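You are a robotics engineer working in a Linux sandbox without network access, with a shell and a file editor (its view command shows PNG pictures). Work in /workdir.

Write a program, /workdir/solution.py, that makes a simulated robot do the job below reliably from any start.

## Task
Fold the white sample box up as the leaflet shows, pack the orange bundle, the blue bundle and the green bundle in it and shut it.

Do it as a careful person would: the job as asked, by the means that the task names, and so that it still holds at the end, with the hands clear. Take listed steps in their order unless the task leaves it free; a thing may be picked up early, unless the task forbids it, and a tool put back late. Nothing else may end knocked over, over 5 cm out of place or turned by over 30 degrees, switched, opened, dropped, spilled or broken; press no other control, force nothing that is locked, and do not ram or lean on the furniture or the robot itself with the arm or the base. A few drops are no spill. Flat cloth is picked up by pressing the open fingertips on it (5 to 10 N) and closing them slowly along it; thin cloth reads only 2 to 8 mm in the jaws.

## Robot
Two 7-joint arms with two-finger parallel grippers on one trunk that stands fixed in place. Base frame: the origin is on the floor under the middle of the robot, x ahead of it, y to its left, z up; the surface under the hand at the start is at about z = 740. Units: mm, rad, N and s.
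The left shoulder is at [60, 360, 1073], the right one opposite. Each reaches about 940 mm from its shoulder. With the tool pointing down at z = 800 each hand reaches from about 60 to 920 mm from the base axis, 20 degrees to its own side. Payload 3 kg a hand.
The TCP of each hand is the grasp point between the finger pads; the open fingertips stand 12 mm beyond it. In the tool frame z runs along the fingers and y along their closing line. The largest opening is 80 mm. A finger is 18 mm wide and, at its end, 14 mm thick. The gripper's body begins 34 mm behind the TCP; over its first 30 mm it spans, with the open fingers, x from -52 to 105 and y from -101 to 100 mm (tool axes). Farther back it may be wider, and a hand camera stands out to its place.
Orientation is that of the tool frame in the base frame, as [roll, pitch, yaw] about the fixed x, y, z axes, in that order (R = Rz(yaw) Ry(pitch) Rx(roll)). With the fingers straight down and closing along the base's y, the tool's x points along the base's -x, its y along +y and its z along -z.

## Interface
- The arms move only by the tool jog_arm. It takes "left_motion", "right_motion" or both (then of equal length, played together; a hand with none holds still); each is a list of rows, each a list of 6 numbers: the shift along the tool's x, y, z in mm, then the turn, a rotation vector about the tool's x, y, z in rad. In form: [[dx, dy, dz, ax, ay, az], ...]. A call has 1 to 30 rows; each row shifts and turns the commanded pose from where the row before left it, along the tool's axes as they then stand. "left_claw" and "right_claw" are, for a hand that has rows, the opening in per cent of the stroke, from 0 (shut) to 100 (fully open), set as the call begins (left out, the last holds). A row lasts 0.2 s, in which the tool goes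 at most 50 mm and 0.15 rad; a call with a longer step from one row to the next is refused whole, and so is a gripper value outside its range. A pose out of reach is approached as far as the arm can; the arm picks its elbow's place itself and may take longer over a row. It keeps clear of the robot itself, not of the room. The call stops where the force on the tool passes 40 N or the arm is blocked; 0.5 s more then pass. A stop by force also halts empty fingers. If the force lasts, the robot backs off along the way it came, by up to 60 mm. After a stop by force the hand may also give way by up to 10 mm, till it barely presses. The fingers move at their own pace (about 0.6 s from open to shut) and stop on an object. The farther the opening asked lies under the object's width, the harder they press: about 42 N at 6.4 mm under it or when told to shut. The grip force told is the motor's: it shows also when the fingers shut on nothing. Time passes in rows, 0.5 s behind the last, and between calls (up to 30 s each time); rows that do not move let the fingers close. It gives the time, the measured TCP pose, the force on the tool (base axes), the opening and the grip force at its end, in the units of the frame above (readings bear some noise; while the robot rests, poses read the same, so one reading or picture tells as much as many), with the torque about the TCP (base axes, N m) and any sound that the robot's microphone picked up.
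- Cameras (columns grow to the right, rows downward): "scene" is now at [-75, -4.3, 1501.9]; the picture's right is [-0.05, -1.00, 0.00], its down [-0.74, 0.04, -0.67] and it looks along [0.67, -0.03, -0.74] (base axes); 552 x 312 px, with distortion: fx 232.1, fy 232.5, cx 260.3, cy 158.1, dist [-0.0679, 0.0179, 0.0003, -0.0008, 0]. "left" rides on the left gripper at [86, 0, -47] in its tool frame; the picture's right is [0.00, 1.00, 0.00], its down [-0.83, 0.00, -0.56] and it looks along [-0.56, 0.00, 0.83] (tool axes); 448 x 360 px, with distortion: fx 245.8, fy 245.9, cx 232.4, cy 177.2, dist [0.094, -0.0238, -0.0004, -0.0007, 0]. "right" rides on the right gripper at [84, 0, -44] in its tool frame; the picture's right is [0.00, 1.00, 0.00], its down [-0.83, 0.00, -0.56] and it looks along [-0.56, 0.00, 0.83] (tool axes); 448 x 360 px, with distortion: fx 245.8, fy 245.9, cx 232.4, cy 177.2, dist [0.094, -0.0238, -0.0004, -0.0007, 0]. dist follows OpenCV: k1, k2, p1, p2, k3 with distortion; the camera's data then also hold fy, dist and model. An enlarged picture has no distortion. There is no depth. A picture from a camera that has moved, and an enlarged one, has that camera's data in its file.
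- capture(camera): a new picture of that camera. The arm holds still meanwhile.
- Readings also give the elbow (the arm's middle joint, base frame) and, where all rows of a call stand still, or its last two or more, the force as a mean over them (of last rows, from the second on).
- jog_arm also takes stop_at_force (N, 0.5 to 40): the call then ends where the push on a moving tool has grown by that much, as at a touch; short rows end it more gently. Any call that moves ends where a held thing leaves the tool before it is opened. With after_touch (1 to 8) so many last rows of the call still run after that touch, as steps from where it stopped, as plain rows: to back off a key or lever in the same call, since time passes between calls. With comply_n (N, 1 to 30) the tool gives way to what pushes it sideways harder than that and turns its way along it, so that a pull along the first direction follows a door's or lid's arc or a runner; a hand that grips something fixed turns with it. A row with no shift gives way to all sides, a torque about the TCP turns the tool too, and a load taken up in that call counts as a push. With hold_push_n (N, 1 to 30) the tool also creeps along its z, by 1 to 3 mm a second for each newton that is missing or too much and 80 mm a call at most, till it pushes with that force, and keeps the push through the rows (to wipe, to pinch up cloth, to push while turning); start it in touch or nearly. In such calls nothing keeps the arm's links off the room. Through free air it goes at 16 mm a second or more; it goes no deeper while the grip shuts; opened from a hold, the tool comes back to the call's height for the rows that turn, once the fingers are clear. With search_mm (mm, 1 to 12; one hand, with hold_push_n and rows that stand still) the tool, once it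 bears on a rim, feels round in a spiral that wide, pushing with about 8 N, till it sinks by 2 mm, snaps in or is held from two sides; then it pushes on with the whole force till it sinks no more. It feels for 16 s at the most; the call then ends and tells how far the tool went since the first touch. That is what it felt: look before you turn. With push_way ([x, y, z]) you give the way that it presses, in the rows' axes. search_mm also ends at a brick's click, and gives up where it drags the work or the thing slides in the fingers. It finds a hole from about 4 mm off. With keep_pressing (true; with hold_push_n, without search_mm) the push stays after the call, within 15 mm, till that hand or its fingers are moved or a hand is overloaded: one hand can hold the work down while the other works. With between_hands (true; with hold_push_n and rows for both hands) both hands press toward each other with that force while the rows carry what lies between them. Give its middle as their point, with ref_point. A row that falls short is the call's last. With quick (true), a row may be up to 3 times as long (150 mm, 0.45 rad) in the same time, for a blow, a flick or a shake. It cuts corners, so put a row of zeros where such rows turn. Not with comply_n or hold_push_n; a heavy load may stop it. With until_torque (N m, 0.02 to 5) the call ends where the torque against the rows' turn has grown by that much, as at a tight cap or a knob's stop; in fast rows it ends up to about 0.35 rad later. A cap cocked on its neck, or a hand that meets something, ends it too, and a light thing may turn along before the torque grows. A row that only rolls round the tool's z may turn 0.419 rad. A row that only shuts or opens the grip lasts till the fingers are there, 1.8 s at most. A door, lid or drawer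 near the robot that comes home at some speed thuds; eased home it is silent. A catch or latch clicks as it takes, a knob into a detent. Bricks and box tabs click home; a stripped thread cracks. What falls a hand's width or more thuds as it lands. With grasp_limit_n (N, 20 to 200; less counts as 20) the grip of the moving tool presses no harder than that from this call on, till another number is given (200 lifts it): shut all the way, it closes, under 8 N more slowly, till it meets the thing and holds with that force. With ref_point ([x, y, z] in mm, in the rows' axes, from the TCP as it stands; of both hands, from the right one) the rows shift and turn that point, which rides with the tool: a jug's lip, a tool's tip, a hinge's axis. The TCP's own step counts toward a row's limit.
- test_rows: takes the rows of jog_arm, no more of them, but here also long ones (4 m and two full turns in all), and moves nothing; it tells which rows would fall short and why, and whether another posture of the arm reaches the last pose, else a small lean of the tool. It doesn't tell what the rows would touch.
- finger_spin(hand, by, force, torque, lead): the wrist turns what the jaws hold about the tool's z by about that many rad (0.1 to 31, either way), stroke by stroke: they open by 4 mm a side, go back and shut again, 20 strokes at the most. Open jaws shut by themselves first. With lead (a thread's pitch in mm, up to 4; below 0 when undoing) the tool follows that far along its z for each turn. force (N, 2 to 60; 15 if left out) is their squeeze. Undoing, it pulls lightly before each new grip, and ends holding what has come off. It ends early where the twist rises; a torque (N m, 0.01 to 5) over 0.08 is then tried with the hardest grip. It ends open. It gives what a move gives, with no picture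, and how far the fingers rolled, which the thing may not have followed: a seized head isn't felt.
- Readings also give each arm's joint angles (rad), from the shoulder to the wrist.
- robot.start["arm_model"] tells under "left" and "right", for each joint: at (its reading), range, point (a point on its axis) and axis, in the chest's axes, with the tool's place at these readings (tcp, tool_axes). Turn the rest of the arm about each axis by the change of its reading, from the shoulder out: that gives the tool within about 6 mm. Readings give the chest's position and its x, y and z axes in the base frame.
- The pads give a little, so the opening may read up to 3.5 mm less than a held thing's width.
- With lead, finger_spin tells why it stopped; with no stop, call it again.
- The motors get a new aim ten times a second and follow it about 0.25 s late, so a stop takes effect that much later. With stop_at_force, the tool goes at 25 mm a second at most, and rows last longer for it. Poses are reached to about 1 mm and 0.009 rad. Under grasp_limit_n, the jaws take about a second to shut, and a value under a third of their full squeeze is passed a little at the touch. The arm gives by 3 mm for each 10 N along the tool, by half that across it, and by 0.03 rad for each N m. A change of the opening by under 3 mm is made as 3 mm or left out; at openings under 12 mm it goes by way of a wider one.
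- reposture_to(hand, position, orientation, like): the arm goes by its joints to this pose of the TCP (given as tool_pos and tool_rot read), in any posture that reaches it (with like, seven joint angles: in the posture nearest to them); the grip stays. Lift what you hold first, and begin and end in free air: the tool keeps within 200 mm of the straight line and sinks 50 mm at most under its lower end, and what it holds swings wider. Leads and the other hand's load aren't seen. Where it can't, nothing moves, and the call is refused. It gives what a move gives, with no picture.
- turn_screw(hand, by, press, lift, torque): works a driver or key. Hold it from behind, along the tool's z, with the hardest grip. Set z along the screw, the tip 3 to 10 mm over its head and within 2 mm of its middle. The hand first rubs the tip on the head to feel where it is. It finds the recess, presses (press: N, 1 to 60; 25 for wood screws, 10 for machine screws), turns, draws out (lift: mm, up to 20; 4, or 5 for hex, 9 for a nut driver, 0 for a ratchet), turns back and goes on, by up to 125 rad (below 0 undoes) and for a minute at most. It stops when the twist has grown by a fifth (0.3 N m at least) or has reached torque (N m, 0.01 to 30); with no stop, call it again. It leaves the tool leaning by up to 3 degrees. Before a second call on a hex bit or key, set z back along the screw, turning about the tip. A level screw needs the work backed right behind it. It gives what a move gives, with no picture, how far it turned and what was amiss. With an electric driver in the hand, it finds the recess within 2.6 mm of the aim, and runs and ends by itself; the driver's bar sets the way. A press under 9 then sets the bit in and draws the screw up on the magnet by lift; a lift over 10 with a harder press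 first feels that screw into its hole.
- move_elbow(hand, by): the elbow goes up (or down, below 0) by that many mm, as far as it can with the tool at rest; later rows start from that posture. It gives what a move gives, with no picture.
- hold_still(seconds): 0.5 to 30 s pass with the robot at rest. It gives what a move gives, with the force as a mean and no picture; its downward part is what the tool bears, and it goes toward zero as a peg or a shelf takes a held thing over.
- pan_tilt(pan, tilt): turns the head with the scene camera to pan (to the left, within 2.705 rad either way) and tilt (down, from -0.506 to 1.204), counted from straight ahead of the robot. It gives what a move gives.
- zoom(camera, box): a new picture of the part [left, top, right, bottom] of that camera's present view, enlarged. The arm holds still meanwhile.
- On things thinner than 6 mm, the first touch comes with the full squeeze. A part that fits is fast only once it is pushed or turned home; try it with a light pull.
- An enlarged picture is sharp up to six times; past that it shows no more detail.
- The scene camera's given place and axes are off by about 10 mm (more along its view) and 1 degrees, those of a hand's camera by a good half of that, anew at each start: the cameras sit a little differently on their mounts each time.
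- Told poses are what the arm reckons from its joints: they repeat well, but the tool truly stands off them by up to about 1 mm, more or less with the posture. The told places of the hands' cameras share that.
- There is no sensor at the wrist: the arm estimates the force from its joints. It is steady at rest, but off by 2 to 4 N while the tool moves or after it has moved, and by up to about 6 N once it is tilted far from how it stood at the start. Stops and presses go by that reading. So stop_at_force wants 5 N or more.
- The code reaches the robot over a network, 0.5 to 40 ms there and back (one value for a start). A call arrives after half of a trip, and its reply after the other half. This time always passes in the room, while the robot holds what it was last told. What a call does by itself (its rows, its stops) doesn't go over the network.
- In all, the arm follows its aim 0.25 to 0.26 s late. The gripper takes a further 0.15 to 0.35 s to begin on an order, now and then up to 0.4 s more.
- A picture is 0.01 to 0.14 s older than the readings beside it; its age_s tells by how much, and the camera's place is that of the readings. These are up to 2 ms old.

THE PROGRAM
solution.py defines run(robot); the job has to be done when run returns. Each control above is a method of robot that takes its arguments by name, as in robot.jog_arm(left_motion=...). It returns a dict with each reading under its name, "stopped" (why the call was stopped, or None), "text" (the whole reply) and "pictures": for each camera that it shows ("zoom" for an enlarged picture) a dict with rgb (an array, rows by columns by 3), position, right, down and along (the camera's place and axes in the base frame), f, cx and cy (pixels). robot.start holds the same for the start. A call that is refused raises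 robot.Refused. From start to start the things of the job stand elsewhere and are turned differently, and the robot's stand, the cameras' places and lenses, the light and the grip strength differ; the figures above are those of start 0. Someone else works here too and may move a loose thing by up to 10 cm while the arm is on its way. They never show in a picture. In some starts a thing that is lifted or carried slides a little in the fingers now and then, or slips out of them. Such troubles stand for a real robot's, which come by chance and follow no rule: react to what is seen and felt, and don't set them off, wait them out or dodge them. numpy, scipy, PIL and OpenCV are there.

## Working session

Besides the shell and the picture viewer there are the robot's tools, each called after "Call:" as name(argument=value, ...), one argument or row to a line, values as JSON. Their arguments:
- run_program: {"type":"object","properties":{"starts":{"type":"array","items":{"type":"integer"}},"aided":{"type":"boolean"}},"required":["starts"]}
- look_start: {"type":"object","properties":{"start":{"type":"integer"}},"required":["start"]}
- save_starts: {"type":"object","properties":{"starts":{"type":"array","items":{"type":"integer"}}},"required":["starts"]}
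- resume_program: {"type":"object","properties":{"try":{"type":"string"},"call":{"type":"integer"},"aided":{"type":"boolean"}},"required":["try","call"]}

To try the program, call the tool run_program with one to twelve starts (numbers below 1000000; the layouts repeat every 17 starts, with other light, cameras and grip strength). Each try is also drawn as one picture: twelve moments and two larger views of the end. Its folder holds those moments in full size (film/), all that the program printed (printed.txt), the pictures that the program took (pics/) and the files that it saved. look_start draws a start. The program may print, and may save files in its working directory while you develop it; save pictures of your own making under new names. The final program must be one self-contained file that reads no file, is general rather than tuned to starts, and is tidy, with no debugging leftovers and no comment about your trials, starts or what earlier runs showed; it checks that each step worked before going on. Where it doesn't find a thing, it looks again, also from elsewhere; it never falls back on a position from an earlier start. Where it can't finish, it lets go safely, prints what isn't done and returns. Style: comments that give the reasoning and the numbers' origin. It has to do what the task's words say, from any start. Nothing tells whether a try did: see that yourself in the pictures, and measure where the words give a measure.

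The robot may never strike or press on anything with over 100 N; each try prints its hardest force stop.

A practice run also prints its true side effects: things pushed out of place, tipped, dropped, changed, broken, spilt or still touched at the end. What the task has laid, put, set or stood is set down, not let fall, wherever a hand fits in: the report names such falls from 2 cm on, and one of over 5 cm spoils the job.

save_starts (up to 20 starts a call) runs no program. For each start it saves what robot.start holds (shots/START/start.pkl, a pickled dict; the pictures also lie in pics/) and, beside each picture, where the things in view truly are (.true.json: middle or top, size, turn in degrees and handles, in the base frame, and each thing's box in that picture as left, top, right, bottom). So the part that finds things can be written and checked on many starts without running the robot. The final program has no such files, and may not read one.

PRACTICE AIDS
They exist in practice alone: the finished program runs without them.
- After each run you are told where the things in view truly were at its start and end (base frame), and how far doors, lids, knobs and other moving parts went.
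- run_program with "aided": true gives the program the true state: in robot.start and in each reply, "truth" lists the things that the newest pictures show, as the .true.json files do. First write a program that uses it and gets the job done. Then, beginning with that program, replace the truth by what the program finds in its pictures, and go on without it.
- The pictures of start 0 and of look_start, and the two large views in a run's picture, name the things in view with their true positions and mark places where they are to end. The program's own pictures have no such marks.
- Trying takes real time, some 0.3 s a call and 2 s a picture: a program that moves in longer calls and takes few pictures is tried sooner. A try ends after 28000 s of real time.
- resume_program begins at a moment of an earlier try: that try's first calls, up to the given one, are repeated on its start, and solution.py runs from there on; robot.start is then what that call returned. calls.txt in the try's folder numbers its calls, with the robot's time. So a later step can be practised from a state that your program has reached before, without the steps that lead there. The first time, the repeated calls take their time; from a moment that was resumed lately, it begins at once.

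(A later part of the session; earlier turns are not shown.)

```bash
cd /workdir && ls && cat mk.sh && wc -l src/*.py
```

```text
b.py
boxmodel.py
chk.py
ed.py
exp.py
exp_scoop.py
fake.py
last.sh
lg.sh
lib0.py
mk.sh
mont.py
o2.py
o3.py
off.py
ortho.py
pics
rs.sh
rs2.sh
runs
shots
sm.sh
solution.py
src
st.py
st2.py
st3.py
st_old.py
start0
sw.py
sw2.py
sw3.py
t.py
t1.py
t2.py
t3.py
t4.py
t5.py
t6.py
t7.py
t8.py
t9.py
v
vt.py
x.py
cd /workdir; cat src/p[1-4].py src/dev.py $1 > solution.py; python3 -m pyflakes solution.py 2>/dev/null | head; python3 -c "import ast;ast.parse(open('solution.py').read())"
   64 src/dev.py
   90 src/p1.py
  384 src/p2.py
  219 src/p3.py
  813 src/p4.py
 1570 total
```

```bash
cd /workdir && cat src/p4.py
```

```text
# ---------------------------------------------------------------- the job

COLOURS = ("orange", "blue", "green")
# The middle of a wing's straight edge.
WING_U = 187
# A crease keeps 0.59 of the angle that it was held at for 8 s, and stays wherever it is
# left up to 8 degrees short of that.
HOLD_SECONDS = 8
# Fingertips this high above a bundle's underside pass over the flat card beside it.
GRIP_Z = 5
# A carried bundle's underside: 15 mm above the walls, or 8 mm above another bundle.
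HIGH, LOW = 72, 24
# How a bundle may lie, as (height, slope): level on the card, on one or two others or across
# the walls, or with one end down and leaning on a bundle or a wall.
LIES = [(height, 0) for height in (3, 18, 35, 55)] + [
    (3 + 111 * sin(slope), way * slope) for slope in (7, 14, 20, 27) for way in (1, -1)]
# The stack's place: the middle between the inner wall with the tuck and the back ears.
STACK_U = 3
# An opening that holds the card with half of the full squeeze.
PINCH = 1.5
# The height of the folded front wall's top, which is also that of the shut lid.
WALL_TOP = 58.5


def on_tuck(wall, lid, tuck, radius, out=0):
    """For these three folds, the (u, z) of a point that far along the tuck and outside it."""
    angle = wall + lid + tuck
    return (vec(FLOOR_U, HALF) + WALL * heading(wall) + (TUCK_U - LID_U) * heading(wall + lid)
            + radius * heading(angle) + out * heading(angle - 90))


class Eyes:
    """Knows where the box, the mat and the bundles are."""

    def __init__(self, robot):
        self.arms = Arms(robot)
        self.fix = dict.fromkeys(("scene", "left", "right"), np.zeros(6))
        self.scene = self.box = self.mat = self.mat_half = self.white = None
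        self.folds, self.bundles, self.lies, self.packed = {}, {}, {}, []

    def picture(self, camera):
        return View(self.arms.call("capture", camera=camera)["pictures"][camera], self.fix[camera])

    def zoom(self, pose, u0, u1, half_width, heights=(0,)):
        """An enlarged scene picture of a block that is given in the frame of pose."""
        pixels = self.scene.project(place(pose, list(itertools.product((u0, u1), (-half_width, half_width), heights))))
        size = vec(*self.scene.white.shape[::-1])
        middle = (pixels.min(0) + pixels.max(0)) / 2
        half = np.clip(np.ptp(pixels, axis=0) / 2, size / 12, size / 2)
        middle = np.clip(middle, half, size - half)
        reply = self.arms.call("zoom", camera="scene", box=np.r_[middle - half, middle + half].round().astype(int).tolist())
        return View(reply["pictures"]["zoom"], self.fix["scene"])

    def zoom_on_box(self, names=PANELS):
        u, v = np.concatenate([PANELS[name][3] for name in names]).T
        return self.zoom(self.box, u.min() - 15, u.max() + 15, np.abs(v).max() + 15, (0, 60))

    def hand_picture(self, hand, over, axes):
        self.arms.fly({hand: [(over, axes)]}, {hand: 80}, still=2)
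        return self.picture(NAME[hand])

    def wide_views(self):
        """Ever other looks at the whole mat: from the head, then from each hand."""
        self.arms.home()
        yield self.zoom(self.mat, -150, MAT_DEPTH + 20, self.mat_half + 70)
        for hand in NAME:
            view = self.hand_picture(hand, place(self.mat, (120, hand * 150, 330)), DOWN)
            self.arms.home()
            yield view

    def survey(self):
        """Find the flat blank, set the cameras right on it, then find the mat and the bundles."""
        for pan in (None, None, 0.0, 0.35, -0.35):
            self.arms.home()
            if pan is not None:
                self.arms.call("pan_tilt", pan=pan, tilt=0.83)
            self.scene = self.picture("scene")
            # The windows are wide because the camera is not yet set right.
            self.box, share = find_box(self.scene, {}, vec(620, 0), 400, np.arange(0.0, 360, 3), (8, 6, 5))
            if share > 0.5 and self.calibrated() and self.found_mat():
                return self.look_at_bundles()
        raise Trouble("the flat box is not to be seen on its mat")

    def calibrated(self):
        shots = []
        middle = place(self.box, MIDDLE)
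        for hand in NAME:
            # Two places far apart for each of two turns of the hand: the shifts show how
            # the camera is turned, the turns show how it is shifted.
            for ahead, aside, height, axes in ((140, 130, 250, across(hand)), (-170, 130, 230, across(hand)),
                                               (-130, 190, 300, DOWN), (-130, -130, 230, DOWN)):
                over = middle + vec(ahead, hand * aside, height)
                over[:2] = min(over[0], 730), hand * max(hand * over[1], -120)
                shots.append((NAME[hand], self.hand_picture(hand, over, axes)))
            self.arms.home()
        shots.append(("scene", self.zoom_on_box()))
        pose, fix, share = calibrate(shots, self.box)
        if share > 0.6:
            self.box, self.fix = pose, fix
            self.scene.correct(fix["scene"])
        return share > 0.6

    def found_mat(self):
        view = self.zoom((*place(self.box, MIDDLE)[:2], 0), -330, 400, 480)
        card = place(self.box, [[(u, v, 2 * HALF) for u in range(-100, 201, 20) for v in range(-100, 101, 20)]])
        self.white = np.median(view.sample(view.rgb, view.project(card))[0], 0)
        self.mat, self.mat_half = find_mat(view, self.white, place(self.box, MIDDLE)) or (None, None)
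        return self.mat is not None

    def look_at_box(self, unsure=()):
        """With the hands away, find the box again by all its panels but the unsure ones."""
        views = self.wide_views()
        for _ in range(4):
            self.box, share = self.refind_box(self.zoom_on_box(), unsure)
            if share > 0.45:
                return
            for view in itertools.islice(views, 1):
                self.box, _ = find_box(view, self.folds, place(self.mat, (150, 0, 0)), 300, np.arange(0.0, 360, 3))
        raise Trouble("the box is not to be seen")

    def refind_box(self, view, unsure=()):
        """The box's pose, where it was unless it fits clearly better elsewhere, and the fit."""
        here = fit_box(view, self.folds, self.box, unsure=unsure)
        if here[1] > 0.7:
            return here
        elsewhere = find_box(view, self.folds, self.box, 120, self.box[2] + np.arange(-30, 31, 3))[0]
        elsewhere = fit_box(view, self.folds, elsewhere, unsure=unsure)
        return elsewhere if elsewhere[1] > here[1] + 0.1 else here

    def confirm_box(self):
        """With the hands over it and hiding much of it, make sure nobody has moved the box."""
        pose, _ = self.refind_box(self.zoom_on_box(), ["tuck"])
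        moved = np.abs(wrap(pose - self.box) * [1, 1, 2]).max()
        # Such a look is good to 2 mm, and a hand that is already there may be 8 mm out.
        if moved > 2.5:
            self.box = pose
        if moved > 8:
            raise Trouble("the box has been moved")

    def close_views(self, names):
        """Ever other looks at some of the box's panels: from the head, then from each hand."""
        yield self.zoom_on_box([*names, "floor"])
        u, v, _ = np.concatenate([corners(self.folds, name) for name in names]).mean(0)
        for hand in NAME:
            view = self.hand_picture(hand, place(self.box, (u, v / 2, 240)) + vec(-70, hand * 50, 0), DOWN)
            self.arms.home()
            yield view

    def measure(self, *choices):
        """Measure folds (see fit_folds) and note those of the clearest look."""
        names = [name for group, _ in choices for name in group]
        looks = []
        for view in self.close_views(names):
            for pose in (self.box, fit_box(view, self.folds, self.box, unsure=names)[0]):
                looks.append(fit_folds(view, pose, self.folds, *choices))
            self.folds, clearness = max(looks, key=lambda look: look[1])
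            if clearness > CLEAR:
                return

    def bundle_near(self, colour, pose, height=0, reach=20):
        """A close look at a bundle that should lie level at pose; None if it doesn't."""
        view = self.zoom(pose, -125 - reach, 125 + reach, 30 + reach, (height + BUNDLE[2],))
        found, share = find_bundle(view, colour, self.white, pose, reach, pose[2] + np.arange(-8, 9, 2), (height, 0))
        # In the hand, its body hides a third of the bundle.
        return found if share > 0.35 else None

    def bundle_astray(self, colour, near):
        """The pose, the fit and the lie of a bundle that may have come down on something.
        From as close as a hand's camera, its size and shape tell how it lies."""
        view = self.hand_picture(1 if near[1] > 0 else -1, vec(min(near[0] - 90, 700), near[1], TABLE + 240), DOWN)
        self.arms.home()
        return max(((*find_bundle(view, colour, self.white, near, 110, np.arange(0.0, 360, 4), lie), lie)
                    for lie in LIES), key=lambda result: result[1])

    def look_at_bundles(self):
        """Find the bundles that are still to be packed."""
        missing = [colour for colour in COLOURS if colour not in self.packed]
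        for view in self.wide_views():
            for colour in list(missing):
                pose, share = find_bundle(view, colour, self.white, place(self.mat, (200, 0, 0)), 420, np.arange(0.0, 360, 4))
                others = [(other, [BUNDLE_PATCH]) for name, other in self.bundles.items() if name != colour]
                lie = 0, 0
                if share < 0.45 or gap(place(pose, BUNDLE_POINTS * [1, 0.7, 1]), [(self.box, footprint(self.folds)), *others]) == 0:
                    pose, share, lie = self.bundle_astray(colour, pose)
                elif (close := self.bundle_near(colour, pose)) is not None:
                    pose = close
                if share > 0.45:
                    self.bundles[colour], self.lies[colour] = pose, lie
                    missing.remove(colour)
            if not missing:
                return
        raise Trouble(f"the {missing[0]} bundle is not to be seen")


class Job(Eyes):
    def at(self, u, v, z, axes, point=TIP * Z, box=None):
        """The pose that puts a point of the tool at a place; place and axes in the box frame."""
        box = self.box if box is None else box
        axes = turn(Z, box[2]) @ axes
        return place(box, (u, v, z)) - axes @ point, axes

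    def go(self, hand, *poses, jaws=None, **options):
        return self.arms.move({hand: list(poses)}, None if jaws is None else {hand: jaws}, **options)

    def attempt(self, action, done, what):
        """Do a step until a look shows that it has worked, three times at the most."""
        for _ in range(3):
            try:
                action()
            except Trouble as trouble:
                print(f"While trying to {what}: {trouble}")
                self.arms.let_go()
            self.arms.home()
            if done():
                return
        raise Trouble(f"could not {what}")

    @property
    def facing(self):
        """+1 while the lid lies away from the robot, -1 while it lies toward it."""
        return 1 if cos(self.box[2]) > 0 else -1

    @property
    def near_hand(self):
        return 1 if place(self.box, MIDDLE)[1] > 0 else -1

    def hold_down(self, hand, u, v, axes, force, z=2 * HALF):
        """Pin the card with the fingertips, for as long as this hand is left alone."""
        # The last rows are short, as card on a table is hard.
        self.go(hand, *(self.at(u, v, z + above, axes) for above in (15, 7, 3.5, 2, 0.8, -0.4, -1.7, -3)))
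        # Begun in the air, the press would overshoot; 3 mm too deep is some 10 N.
        self.go(hand, self.arms.aim[hand], still=3, hold_push_n=force, keep_pressing=True,
                push_way=(-Z @ self.arms.aim[hand][1]).tolist())
        if abs(self.arms.lag(hand)[2] - 3) > 4:
            raise Trouble("the holding fingers did not come down on the card")

    def lift_edge(self, hand, finger, length, bite, clearance):
        """Raise a flat flap to 60 degrees; finger(out, z) is the pose that has the working face
        of the finger that far from the crease and its tip that high.

        Nothing gets under a flap, so the finger leans on its cut edge, aiming bite too far,
        and takes it up by friction.  The tip passes clearance above the table.
        """
        def beside(z):
            return finger(length + 6, z)

        # An edge of 3 mm can't be met without feeling for the table first.
        if self.go(hand, beside(3), stop_at_force=9):
            raise Trouble("the fingers met something beside the flap")
        self.go(hand, beside(-2.5), step=0.9, still=1)
        low = (self.arms.pose(hand)[0] - beside(0)[0])[2] + clearance
        self.go(hand, beside(3))
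        self.arms.aim[hand] = self.arms.pose(hand)
        self.go(hand, beside(low))
        self.go(hand, finger(length - bite, low), step=3.5, still=1)
        self.go(hand, *(finger((length - bite) * cos(angle), low + (length - 4) * sin(angle))
                        for angle in (2, 5, 9, 14, 20, 27, 34, 42)))
        # The flap now stays at 20 degrees, and its edge can be taken 12 mm up the finger,
        # where it won't slip off.
        self.go(hand, beside(25), beside(low + 2), step=12)
        self.go(hand, *(finger((length - 5) * cos(angle), low + max(length * sin(angle) - 12, 2))
                        for angle in range(15, 61, 5)), step=5)

    # ------------------------------------------------------------ making room

    def clear(self, claims):
        """Move every bundle that lies in the way of the claims to a free place on the mat."""
        for _ in range(6):
            self.look_at_bundles()
            moves = self.ways_out(claims)
            if not moves:
                return
            try:
                self.move_bundle(*moves[0])
            except Trouble as trouble:
                print(f"While making room: {trouble}")
                self.arms.let_go()
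        raise Trouble("could not get the bundles out of the way")

    def ways_out(self, claims):
        """For each bundle in the way of the claims: its colour, a hand and the nearest free pose."""
        spots = place(self.mat, [(a, b, 0) for a in np.arange(90, MAT_DEPTH - 125, 12)
                                 for b in np.arange(10 - self.mat_half, self.mat_half - 9, 6)])
        bundles, moves = dict(self.bundles), []
        for colour, pose in self.bundles.items():
            if gap(place(pose, BUNDLE_POINTS), claims) > 2:
                continue
            hand = 1 if pose[1] > place(self.box, MIDDLE)[1] else -1
            others = [other for name, other in bundles.items() if name != colour]
            yaw = pose[2] + wrap(-pose[2], 180)
            free = spots[reaches(hand, spots)]
            for points, taken in ((BUNDLE_POINTS, [(self.box, footprint(self.folds)), *claims]),
                                  (BUNDLE_POINTS, [(other, [BUNDLE_PATCH, GRIP_PATCH]) for other in others]),
< truncated lines 296-519 >
...ning=opening):
            return self.at(u, 70 * hand, z, across(hand, 45), on_finger(hand, opening / 2 + FINGER, up))

        def under(angle, bend, opening=0):
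            """The far finger's back under the flap's end, with its upper creases bent by bend."""
            way = heading(180 - angle - bend)
            end = (vec(-FLOOR_U, HALF) + 52.9 * heading(180 - angle) + 7 * heading(180 - angle - bend / 2)
                   + 53.4 * way + HALF * heading(270 - angle - bend))
            return back(*end, 12, opening) if angle + bend < 45 else back(*(end - 12 * way), 0, opening)

        def pad(u, z, lean, opening, up=0):
            """The near finger's pad on the outside of the front wall."""
            return self.at(u, 70 * hand, z + up, across(hand, lean), on_finger(hand, -opening / 2, up))

        def rolled(z, lean, opening):
            return pad(-63.2, z, lean, opening, 15.5)

        # First break the lowest crease alone: it bears the most while the flap is long.
        # The robot's own stand leaves no more room than this behind the flap.
        before = shifted(under(-4, 0), -19 * turn(Z, self.box[2])[:, 0])
        self.arms.fly({-hand: [self.at(66, -v * hand, z, across(-hand)) for v, z in ((200, 150), (25, 90), (25, 25))],
                       hand: [self.at(-30, 120 * hand, 130, across(hand)), shifted(before, 110 * Z), shifted(before, 60 * Z)]},
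                      {-hand: 80, hand: 0})
        self.hold_down(-hand, 66, -25 * hand, across(-hand), 25)
        self.confirm_box()
        self.go(hand, before)
        self.go(hand, *(under(*state) for state in ((-4, 0), (3, 3), (10, 7), (20, 9), (32, 9), (45, 9), (60, 9), (75, 9))), step=8)
        self.go(hand, under(60, 6), under(45, 3), under(28, 0), under(28, 0, opening), step=12)
        self.arms.grip(hand, opening)
        # The holder makes way; the far finger then curls the flap over and down inside while
        # the near one comes to rest against the wall.
        self.arms.back_off(-hand, 25 * Z)
        self.hold_down(-hand, 115, -25 * hand, across(-hand), 20)
        self.go(hand, *(back(u, z) for u, z in ((-138, 64), (-108, 89), (-70, 97), (-52, 96), (-39, 91), (-25, 78))), step=8)
        for z, lean in ((38, 35), (32, 30), (26, 30), (20, 30)):
            self.go(hand, pad(-65, z, lean, opening), step=8)
        self.go(hand, pad(-63.4, 18, 15, 34), jaws=34, step=3, swing=3.5)
        self.go(hand, pad(-63.4, 17, 0, 30), jaws=30, step=3, swing=3.5)
        self.go(hand, rolled(18, -12, 30), step=3, swing=3.5)
        self.go(hand, rolled(17, -12, 24), jaws=0, step=3, still=3)
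        # Rolling the pinch one way lifts the tabs over the floor, the other way drags them
        # down into their slots.
        for lean in (-8, -4, 0, -8, -16, -24):
            self.go(hand, rolled(16, lean, float(self.arms.reading(hand, "opening"))), step=1, swing=2, still=1)
        self.arms.grip(hand, 36)
        self.arms.aim[hand] = self.arms.pose(hand)
        self.go(hand, rolled(20, 0, 30), rolled(100, 0, 30))
        self.arms.back_off(-hand, 90 * Z)

    def fold_front(self):
        flaps = {"front wall": 90, "wall top": 82, "inner wall": 98, ("ear", 1, -1): 90, ("ear", -1, -1): 90}

        def done():
            # Each of the two tabs clicks as it goes home.
            locked = self.arms.heard.count("click") >= 2
            if locked:
                self.folds.update(flaps)
            self.look_at_box(() if locked else flaps)
            return locked

        self.arms.heard = ""
        self.attempt(self.roll_front, done, "lock the front wall")

    def fold_wing(self, side):
        name = ("wing", side)

        def action():
            self.clear([(self.box, [finger_patch(side, WING_U, WING_V)])])
            self.look_at_box()
            self.lift_flap(side, WING_U, LID_V, WING_V, (170, -side * 70), 165)

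        def done():
            # A wing has to lean in a little to pass inside the side when the lid comes down.
            self.folds[name] = 95
            self.look_at_box([name])
            self.measure(([name], np.arange(0, 112, 1.5)))
            return self.folds[name] > 90

        self.attempt(action, done, "fold a wing of the lid")

    def lift_tuck(self):
        """Fold the tuck like a wing, but only so far that it springs back to about 50 degrees:
        that spring against the inner wall is all that keeps the lid shut."""
        hand, length = self.near_hand, END_U - TUCK_U

        def finger(out, z):
            # The far finger's pad does the work, which keeps the hand's body off what stands
            # behind the mat.  The lean lifts the near finger over the lid.
            return self.at(TUCK_U + out, 58 * hand, z, across(hand, -3), on_finger(hand, 40))

        def on_face(angle):
            return finger(*(35 * heading(angle) + HALF * heading(angle - 90) + (0, HALF)))

        # Tilted away, the holder can stand nearly in line with the push, so the box doesn't turn.
        holder, tilted = (118, -12 * hand), across(-hand, 0, 18)
        self.arms.fly({-hand: [self.at(*holder, z, tilted) for z in (100, 25)],
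                       hand: [finger(length + 6, z) for z in (80, 25)]}, {-hand: 80, hand: 80})
        self.hold_down(-hand, *holder, tilted, 30, 5)
        self.confirm_box()
        # This crease is twice as long as a side's; 10 mm too far gives 19 N on its edge.  A
        # push toward the robot bends the arm upward, so the tip has to start on the mat.
        self.lift_edge(hand, finger, length, 10, -0.6)
        self.go(hand, on_face(85), on_face(96), step=10)
        self.arms.wait(1)
        self.go(hand, on_face(80), finger(45, 25), finger(45, 80), step=10)
        self.arms.back_off(-hand, 85 * Z)

    def fold_lid_flaps(self):
        for side in NAME:
            self.fold_wing(side)

        def action():
            self.clear([(self.box, [(TUCK_U, END_U + 40, -100, 100)])])
            self.look_at_box(["tuck"])
            self.lift_tuck()

        def done():
            self.folds["tuck"] = 50
            self.look_at_box(["tuck"])
            # Round 50 degrees the tuck's edge moves along the line of sight, so the picture
            # only tells that from a tuck that has slipped off early.
            self.measure((["tuck"], [*range(0, 25, 3), 50]))
            return self.folds["tuck"] == 50

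        self.attempt(action, done, "fold the tuck")

    # ------------------------------------------------------------ packing

    def pack_one(self, colour, level):
        def stack():
            return vec(*place(self.box, (STACK_U, 0, 0))[:2], self.box[2] + 90)

        def action():
            self.look_at_bundles()
            self.look_at_box()
            self.move_bundle(colour, 1 if self.bundles[colour][1] > self.box[1] else -1, stack(), level)

        def done():
            self.look_at_box()
            for way in (0, 180):
                pose = self.bundle_near(colour, stack() + (0, 0, way), level)
                # The tuck has to pass before the stack, and the wings beside it with 5 mm to spare.
                if pose is not None and np.all(np.abs(wrap(pose - stack() - (0, 0, way))) < (9, 4.5, 4)):
                    return True
            return False

        self.attempt(action, done, f"pack the {colour} bundle")
        self.packed.append(colour)
        del self.bundles[colour]

    def pack(self):
        for index, colour in enumerate(COLOURS):
            self.pack_one(colour, 2 * HALF + index * BUNDLE[2])

    # ------------------------------------------------------------ shutting

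    def raise_lid(self, hand):
        """Pinch the tuck and lead the lid up and over with it, until it slopes by 55 degrees."""
        wall_now, lid_now = self.folds["back wall"], self.folds["lid"]

        def pinch(wall, lid, tuck, radius=17):
            # The wrist can lean the hand back to just short of level.
            tuck = min(tuck, 177 - wall - lid)
            u, z = on_tuck(wall, lid, tuck, radius)
            return self.at(u, hand * 88, z, across(hand, wall + lid + tuck - 90))

        # The back wall's crease has to give first, so the other two are kept within their
        # springy range (18 degrees) until the wall stands.
        course = [(0, 0, 90), (3, 3, 85), (7, 7, 78), (12, 10, 72), (18, 12, 66), (26, 12, 60), (34, 12, 55), (42, 12, 50),
                  (50, 12, 48), (58, 12, 46), (66, 12, 45), (74, 12, 44), (81, 13, 43), (87, 15, 42), (87, 22, 40)]
        course = [(wall, max(lid, lid_now), tuck) for wall, lid, tuck in course if wall > min(wall_now, 86)]
        start = wall_now, lid_now, min(90, course[0][2] + 5)
        # The holder stands on the front wall's top, leaning away from the coming lid.
        leaning = turn(Y, -25) @ DOWN
        self.arms.fly({-hand: [self.at(-59, -hand * 88, z, leaning) for z in (120, 80)],
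                       hand: [pinch(*start, radius) for radius in (90, 60)]}, {-hand: 32, hand: 80})
        self.hold_down(-hand, -59, -hand * 88, leaning, 20, WALL_TOP)
        self.confirm_box()
        self.go(hand, pinch(*start))
        self.arms.grip(hand, 0)
        self.go(hand, *(pinch(*state) for state in course), step=12, carrying=True)
        self.arms.back_off(-hand, 30 * Z)
        self.arms.fly({-hand: [self.at(-80, -hand * 200, 130, leaning), self.at(40, -hand * 270, 200, across(-hand))]}, {-hand: 62})
        self.go(hand, *(pinch(87, lid, 35) for lid in (30, 38, 46, 55) if lid > min(lid_now, 54)), step=8, carrying=True)
        self.folds.update({"back wall": 87, "lid": 55})

    def tuck_in(self, hand):
        """The other hand lowers the lid while this one bends the tuck in behind the front wall."""
        lid_now = self.folds["lid"]

        def straddle(lid, aside=20, back=0):
            """One finger behind the back wall, which would lean out, and one on the lid."""
            behind, way = vec(64, 41), heading(lid + 90)
            crease = vec(FLOOR_U, HALF + WALL) + HALF * heading(lid) - behind
            span = crease + (np.sqrt((crease @ way) ** 2 - crease @ crease + 62 ** 2) - crease @ way) * way
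            u, z = behind + span / 2 + back * heading(78)
            return self.at(u, -hand * aside, z, across(-hand, -np.degrees(np.arctan2(span[1], -span[0])), 15))

        def push(lid, tuck, out=0):
            u, z = on_tuck(90, lid, tuck, 29, HALF + out)
            return self.at(u, hand * 25, z, across(hand, 10, 15), on_finger(hand, 12.5, 1))

        self.arms.fly({-hand: [straddle(lid_now, 200, 60), straddle(lid_now, back=50), straddle(lid_now, back=15)]}, {-hand: 62})
        self.go(-hand, straddle(lid_now), step=5)
        self.arms.grip(hand, 36)
        self.arms.back_off(hand, -70 * self.arms.aim[hand][1][:, 2])
        self.arms.fly({hand: [self.at(-130, hand * 60, 160, across(hand, 40)), push(lid_now, 30, 25), push(lid_now, 30, 8)]}, {hand: 0})
        # Bent past square, the tuck's edge comes down inside the wall instead of on it.
        self.go(hand, *(push(lid_now, tuck) for tuck in np.linspace(38, 103, 10)), step=5)
        for lid, tuck in ((60, 104), (64, 104), (67, 103), (70, 100)):
            self.arms.move({hand: [push(max(lid, lid_now), tuck)], -hand: [straddle(max(lid, lid_now))]}, step=5)
        self.go(-hand, straddle(76), step=3, swing=3)
        self.go(hand, *(self.at(-85, hand * 25, z, across(hand, 10, 15)) for z in (80, 115)), step=10)
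        self.go(-hand, straddle(84), step=3, swing=3)
        self.arms.wait(3)
        self.arms.fly({-hand: [straddle(84, back=60), self.at(40, -hand * 270, 200, across(-hand))]})

    def press_lid(self, hand):
        """Press the lid's front down flush and let its crease settle."""
        def over(z):
            return self.at(-30, hand * 25, z, across(hand, 10, 15))

        self.arms.fly({hand: [over(115), over(85)]}, {hand: 0})
        # Tilted and leaning, the fingers' corner is some 5 mm lower than their middle.
        self.go(hand, over(72), over(WALL_TOP + 3.5), step=3)
        self.arms.wait(HOLD_SECONDS)
        self.go(hand, over(70), step=5)
        self.arms.back_off(hand, 60 * Z)

    def close_lid(self):
        """Take the lid on from wherever it stands."""
        hand = self.near_hand
        if self.folds["back wall"] < 75 or self.folds["lid"] < 50:
            self.raise_lid(hand)
        if self.folds["lid"] < 76:
            self.tuck_in(hand)
        self.press_lid(hand)

    def centre_box(self):
        """Take the box by its front wall to where both arms have room for the lid."""
        hand = self.near_hand
        goal = vec(self.box[0], 40 * hand, self.box[2])

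        def on_wall(z, box=None):
            return self.at(-57, 0, z, across(hand), box=box)

        self.arms.fly({hand: [on_wall(120), on_wall(75)]}, {hand: 22})
        self.confirm_box()
        if self.go(hand, on_wall(40), stop_at_force=9):
            raise Trouble("the fingers did not pass round the front wall")
        self.arms.grip(hand, 0, grasp_limit_n=20)
        self.go(hand, on_wall(40, goal), step=12)
        self.box = goal
        self.arms.grip(hand, 22, grasp_limit_n=200)
        self.arms.back_off(hand, 70 * Z)

    def shut(self):
        lid_panels = ["back wall", "lid", "tuck", ("wing", 1), ("wing", -1)]

        def centred():
            self.look_at_box()
            return abs(self.box[1]) < 65

        def done():
            self.folds.update({"back wall": 87.5, "lid": 92, "tuck": 88})
            self.look_at_box(lid_panels)
            self.folds, clearness = fit_folds(self.zoom_on_box(["floor"]), self.box, self.folds, (["lid"], range(70, 96)))
            if clearness < 0.5:
                self.measure((["back wall"], np.r_[0:80:3, 81:92:2]), (["lid"], range(0, 94, 3)),
                             (["tuck"], [50]), (lid_panels[3:], [96]))
            # Level is 180 degrees, and the picture tells it to within 2.
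            return self.folds["back wall"] + self.folds["lid"] > 175

        if not centred():
            self.attempt(self.centre_box, centred, "slide the box to the middle")
        self.folds.update({"back wall": 0, "lid": 0})
        self.attempt(self.close_lid, done, "shut the lid")


def run(robot):
    job = Job(robot)
    steps = [("find the box and the bundles", job.survey), ("fold the sides up", job.fold_sides),
             ("fold the ears in", job.fold_ears), ("fold and lock the front wall", job.fold_front),
             ("fold the lid's wings and tuck", job.fold_lid_flaps), ("pack the bundles", job.pack),
             ("shut the lid", job.shut)]
    for index, (_, step) in enumerate(steps):
        try:
            step()
        except Trouble as trouble:
            job.arms.let_go()
            with contextlib.suppress(Trouble):
                job.arms.home()
            print(f"Stopped: {trouble}. Not done: {'; '.join(what for what, _ in steps[index:])}.")
            return
    print("The box is folded, packed and shut.")
```

```bash
cd /workdir && sed -n 290,525p src/p4.py
```

```text
            hand = 1 if pose[1] > place(self.box, MIDDLE)[1] else -1
            others = [other for name, other in bundles.items() if name != colour]
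            yaw = pose[2] + wrap(-pose[2], 180)
            free = spots[reaches(hand, spots)]
            for points, taken in ((BUNDLE_POINTS, [(self.box, footprint(self.folds)), *claims]),
                                  (BUNDLE_POINTS, [(other, [BUNDLE_PATCH, GRIP_PATCH]) for other in others]),
                                  (GRIP_POINTS, [(other, [BUNDLE_PATCH]) for other in others])):
                free = free[gap(free[:, None] + points, taken) > np.full(len(free), 6)]
            if not len(free):
                raise Trouble(f"there is no free place for the {colour} bundle")
            bundles[colour] = vec(*min(free, key=lambda spot: np.linalg.norm(spot[:2] - pose[:2]))[:2], yaw)
            moves.append((colour, hand, bundles[colour]))
        return moves

    def descend(self, hand, pose, **options):
        """Go down to pose with care, and tell how far above it a touch has ended that."""
        self.go(hand, pose, stop_at_force=9, **options)
        return (self.arms.pose(hand)[0] - pose[0])[2]

    def move_bundle(self, colour, hand, goal, level=0):
        """Take a bundle by its middle and lay it at goal, either end first, that high above the table."""
        def wrist(pose):
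            """Of the two ways round to grip it, the one that the wrist has room for."""
            return wrap(pose[2] + 45 * hand, 180) - 45 * hand

        def tips(pose, height):
            """How high the tips have to be for the hand's body, 46 mm above them, to clear the walls."""
            return max(height + GRIP_Z, 12 if gap(place(pose, BODY_POINTS), [(self.box, [TRAY_PATCH])]) < 5 else 0)

        def holding(pose, height, slope=0):
            axes = turn(Z, pose[2]) @ turn(Y, slope)
            return place(pose, height * Z) + (grip + TIP) * axes[:, 2], axes @ turn(Z, wrist(start) - start[2]) @ DOWN

        start, lie = self.bundles[colour], self.lies[colour]
        goal = vec(*goal[:2], start[2] + wrist(goal) - wrist(start))
        # 9.5 mm clears a side and leaves the pads 6 mm of the bundle.
        grip = min(tips(start, lie[0]) - lie[0], 9.5)
        swept = np.concatenate([place(pose, BUNDLE_POINTS) for pose in np.linspace(start, goal, 12)])
        carry = HIGH if gap(swept, [(self.box, [RAISED_PATCH])]) == 0 else LOW
        grasp = holding(start, *lie)
        lifted = shifted(grasp, max(carry - lie[0] + 111 * abs(sin(lie[1])), 10) * Z)
        # Opened no wider than needed, as neighbours may lie within 17 mm.
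        self.arms.fly({hand: [shifted(grasp, 90 * Z), shifted(grasp, 30 * Z)]}, {hand: BUNDLE[1] + 7})
        if self.descend(hand, grasp) > 3:
            raise Trouble(f"the fingers met something on the way down to the {colour} bundle")
        if abs(self.arms.grip(hand, 0, grasp_limit_n=25) - BUNDLE[1]) > 4:
            raise Trouble(f"the {colour} bundle is not between the jaws")
        try:
            self.go(hand, lifted, holding(goal, carry), step=40, carrying=True)
            if level:
                goal = self.aimed_anew(colour, goal)
                self.go(hand, holding(goal, carry), carrying=True)
            if self.descend(hand, holding(goal, max(level, tips(goal, level) - grip)), carrying=True) > 12:
                raise Trouble(f"the {colour} bundle came down on something")
        except Trouble:
            if abs(self.arms.reading(hand, "opening") - BUNDLE[1]) < 4:
                self.go(hand, shifted(self.arms.aim[hand], (lifted[0] - self.arms.aim[hand][0]) * Z), lifted, carrying=True)
                self.descend(hand, grasp, carrying=True)
            raise
        finally:
            self.arms.grip(hand, BUNDLE[1] + 9, grasp_limit_n=200)
            self.arms.back_off(hand, 100 * Z)

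    def aimed_anew(self, colour, goal):
        """A bundle may have been shifted before the jaws shut, or have slid in them since.  With
        it held over goal, tell where the grip has to go instead."""
        self.confirm_box()
        held = self.bundle_near(colour, goal, HIGH, 100)
        if held is None:
            raise Trouble(f"the {colour} bundle is not to be seen in the hand")
        along = vec(*heading(goal[2]), 0)
        return goal - along * ((held - goal) @ along)

    # ------------------------------------------------------------ sliding the box

    def working_pose(self, patches):
        """Where to put the box: square to the table, with the front flaps over its edge so
        that a finger gets under them, and with the bundles off the patches if that can be."""
        # At x = 526 the arms reach the tuck.  The front crease has to stay on the table.
        ahead = np.clip(526 - self.mat[0], 82 - MAT_MARGIN, 145 - MAT_MARGIN)
        points = np.array([place(pose, BUNDLE_POINTS) for pose in self.bundles.values()])
        options = []
        # The flaps stay on the mat, and the far hand has to reach the lid.
        for y in np.arange(max(self.mat[1] + 200 - self.mat_half, -120), min(self.mat[1] + self.mat_half - 200, 120), 5):
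            goal = vec(self.mat[0] + ahead, y, 0)
            claims = [(pose, footprint(self.folds)) for pose in slide_path(self.box, goal)] + [(goal, patches)]
            gaps = gap(points, claims)
            merit = np.minimum(gaps, 15).sum() - 100 * np.sum(gaps < 2) - 0.02 * abs(abs(y) - 50)
            options.append((merit, goal, claims))
        for _, goal, claims in sorted(options, key=lambda option: -option[0]):
            with contextlib.suppress(Trouble):
                self.ways_out(claims)
                return goal, claims
        raise Trouble("there is no room to slide the box into place")

    def slide(self, side, goal):
        """Pinch a raised side, which also stands it upright, and take the box to goal."""
        angle = wrap(goal[2] - self.box[2])
        # For a long turn the near hand has to reach both sides, and its wrist turns further
        # one way than the other.
        hand = side if abs(angle) < 45 else self.near_hand
        axes = DOWN if hand * angle > -60 else turn(Z, 180) @ DOWN
        top = side * (FLOOR_V + WALL * cos(self.folds["side", side]) / 2)
        self.arms.fly({hand: [self.at(0, top, 110, axes), self.at(0, top, 70, axes)]}, {hand: 36})
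        self.confirm_box()
        self.go(hand, self.at(0, top, 25, axes), self.at(0, side * FLOOR_V, 25, axes))
        self.arms.grip(hand, PINCH)
        self.go(hand, *(self.at(0, side * FLOOR_V, 25, axes, box=pose) for pose in slide_path(self.box, goal)), step=15)
        self.box, self.folds["side", side] = goal, 90
        self.arms.grip(hand, 24)
        self.arms.back_off(hand, 85 * Z)

    def arrange(self, side, patches):
        self.look_at_bundles()
        goal, claims = self.working_pose(patches)
        self.clear(claims)
        self.bring(side, goal)

    def bring(self, side, goal):
        def done():
            self.look_at_box()
            return np.abs(wrap(self.box - goal) / [8, 8, 4]).max() < 1

        self.attempt(lambda: self.slide(side, goal), done, "slide the box into place")

    # ------------------------------------------------------------ folding

    def lift_flap(self, side, u, crease, edge, holder, top):
        """Fold a side or a wing over to the angle top with the back of the shut fingers."""
        hand, flip = side * self.facing, turn(Z, 90 - 90 * self.facing)
        holder_axes, length = flip @ across(-hand), edge - crease

        def finger(out, z):
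            return self.at(u, side * (crease + out), z, flip @ DOWN, vec(0, -hand * FINGER, TIP))

        def on_face(angle, radius=length - 12):
            return finger(*(radius * heading(angle) + HALF * heading(angle - 90) + (0, HALF)))

        self.arms.fly({-hand: [self.at(*holder, z, holder_axes) for z in (90, 25)],
                       hand: [finger(length + 6, z) for z in (90, 25)]}, {-hand: 70, hand: 0})
        self.hold_down(-hand, *holder, holder_axes, 30)
        self.confirm_box()
        # 5 mm too far gives 10 N on the edge, three times what the crease asks.  Tips that
        # slide sideways on the mat judder, so they stay above it.
        self.lift_edge(hand, finger, length, 5, 1)
        arc = [on_face(angle) for angle in np.linspace(90, top, 7)]
        self.go(hand, *arc, step=10)
        self.arms.wait(HOLD_SECONDS)
        self.go(hand, *arc[::-1], finger(22, length - 8), finger(22, 90), step=12)
        self.arms.back_off(-hand, 85 * Z)

    def fold_side(self, side):
        name, ears = ("side", side), [("ear", side, end) for end in (1, -1)]

        def action():
            self.clear([(self.box, [finger_patch(side, 0, SIDE_V)])])
            self.look_at_box()
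            self.lift_flap(side, 0, FLOOR_V, SIDE_V, (0, -side * 80), 159)

        def done():
            # On the way over, the ears meet the card and stay bent outward.
            self.folds.update({name: 90, **dict.fromkeys(ears, -30)})
            self.look_at_box([name, *ears])
            self.measure(([name], np.arange(0, 101, 2)), (ears, (0, -30)))
            self.folds.update(dict.fromkeys(ears, -30 if self.folds[name] > 80 else 0))
            return self.folds[name] > 84

        self.attempt(action, done, "fold a side up")

    def fold_sides(self):
        points = np.concatenate([place(pose, BUNDLE_POINTS) for pose in self.bundles.values()])
        first = max(NAME, key=lambda side: gap(points, [(self.box, [finger_patch(side, 0, SIDE_V)])]))
        self.fold_side(first)
        self.arrange(first, [TRAY_ROOM, finger_patch(-first, 0, SIDE_V)])
        self.fold_side(-first)

    def turn_ears(self, side, ends):
        """Fold ears in with the jaws as a loose fork.

        The fork twists an ear about its crease; a plain push would tip the side over instead.
        """
        up, inside = vec(0, side * cos(89), sin(89)), vec(0, -side * sin(89), cos(89))

        def fork(end, angle, above=0):
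            way = end * cos(angle) * X + sin(angle) * inside
            point = vec(end * EAR_U, side * FLOOR_V, HALF) + (28 + above) * up + 44 * way
            return self.at(*point, np.column_stack([-way, np.cross(up, way), -up]))

        holder = (178, -side * 60)
        self.arms.fly({-side: [self.at(*holder, 90, across(-side))], side: [self.at(0, side * 150, 110, across(side))]},
                      {-side: 56, side: 40})
        self.hold_down(-side, *holder, across(-side), 20)
        self.confirm_box()
        for end in ends:
            # The wrist turns no further out than this; the open fork still takes the ear in.
            start = max(self.folds["ear", side, end], -25)
            self.go(side, fork(end, start, 55), fork(end, start), jaws=40)
            self.arms.grip(side, 6)
            self.go(side, *(fork(end, angle) for angle in (*np.arange(start + 7.5, 152, 7.5), 152)))
            self.arms.wait(5)
            self.go(side, *(fork(end, angle) for angle in np.linspace(152, 85, 10)[1:]))
            self.arms.grip(side, 24)
            self.go(side, fork(end, 85, 55))
            self.folds["ear", side, end] = 85
        self.arms.back_off(-side, 90 * Z)

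    def fold_ears(self):
        def ends_out(side):
            return [end for end in (-1, 1) if self.folds["ear", side, end] < 76]

        def done(side):
            ears = [("ear", side, end) for end in (-1, 1)]
            self.look_at_box([("side", side), *ears])
            self.measure(([("side", side)], np.arange(78, 95, 2)), (ears, np.arange(77, 94, 4)))
            for ear in ears:
                self.measure(([ear], np.arange(-50, 120, 2)))
            return not ends_out(side)

        for side in NAME:
            self.attempt(lambda: self.turn_ears(side, ends_out(side)), lambda: done(side), "fold the ears in")
        # The sides have sagged outward by now, which lifts the ears into the inner wall's way.
        self.bring(1, self.box)
        self.arrange(-1, [TRAY_ROOM, *(finger_patch(side, WING_U, WING_V) for side in NAME)])

    def roll_front(self):
        """Raise the front wall, roll the inner wall over the ears and press its tabs home."""
        # Leaning back this far, the near hand's wrist would come too close to its shoulder.
        hand, opening = -self.near_hand, 40

        def back(u, z, up=0, opening=opening):
            return self.at(u, 70 * hand, z, across(hand, 45), on_finger(hand, opening / 2 + FINGER, up))

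        def under(angle, bend, opening=0):
            """The far finger's back under the flap's end, with its upper creases bent by bend."""
            way = heading(180 - angle - bend)
            end = (vec(-FLOOR_U, HALF) + 52.9 * heading(180 - angle) + 7 * heading(180 - angle - bend / 2)
```

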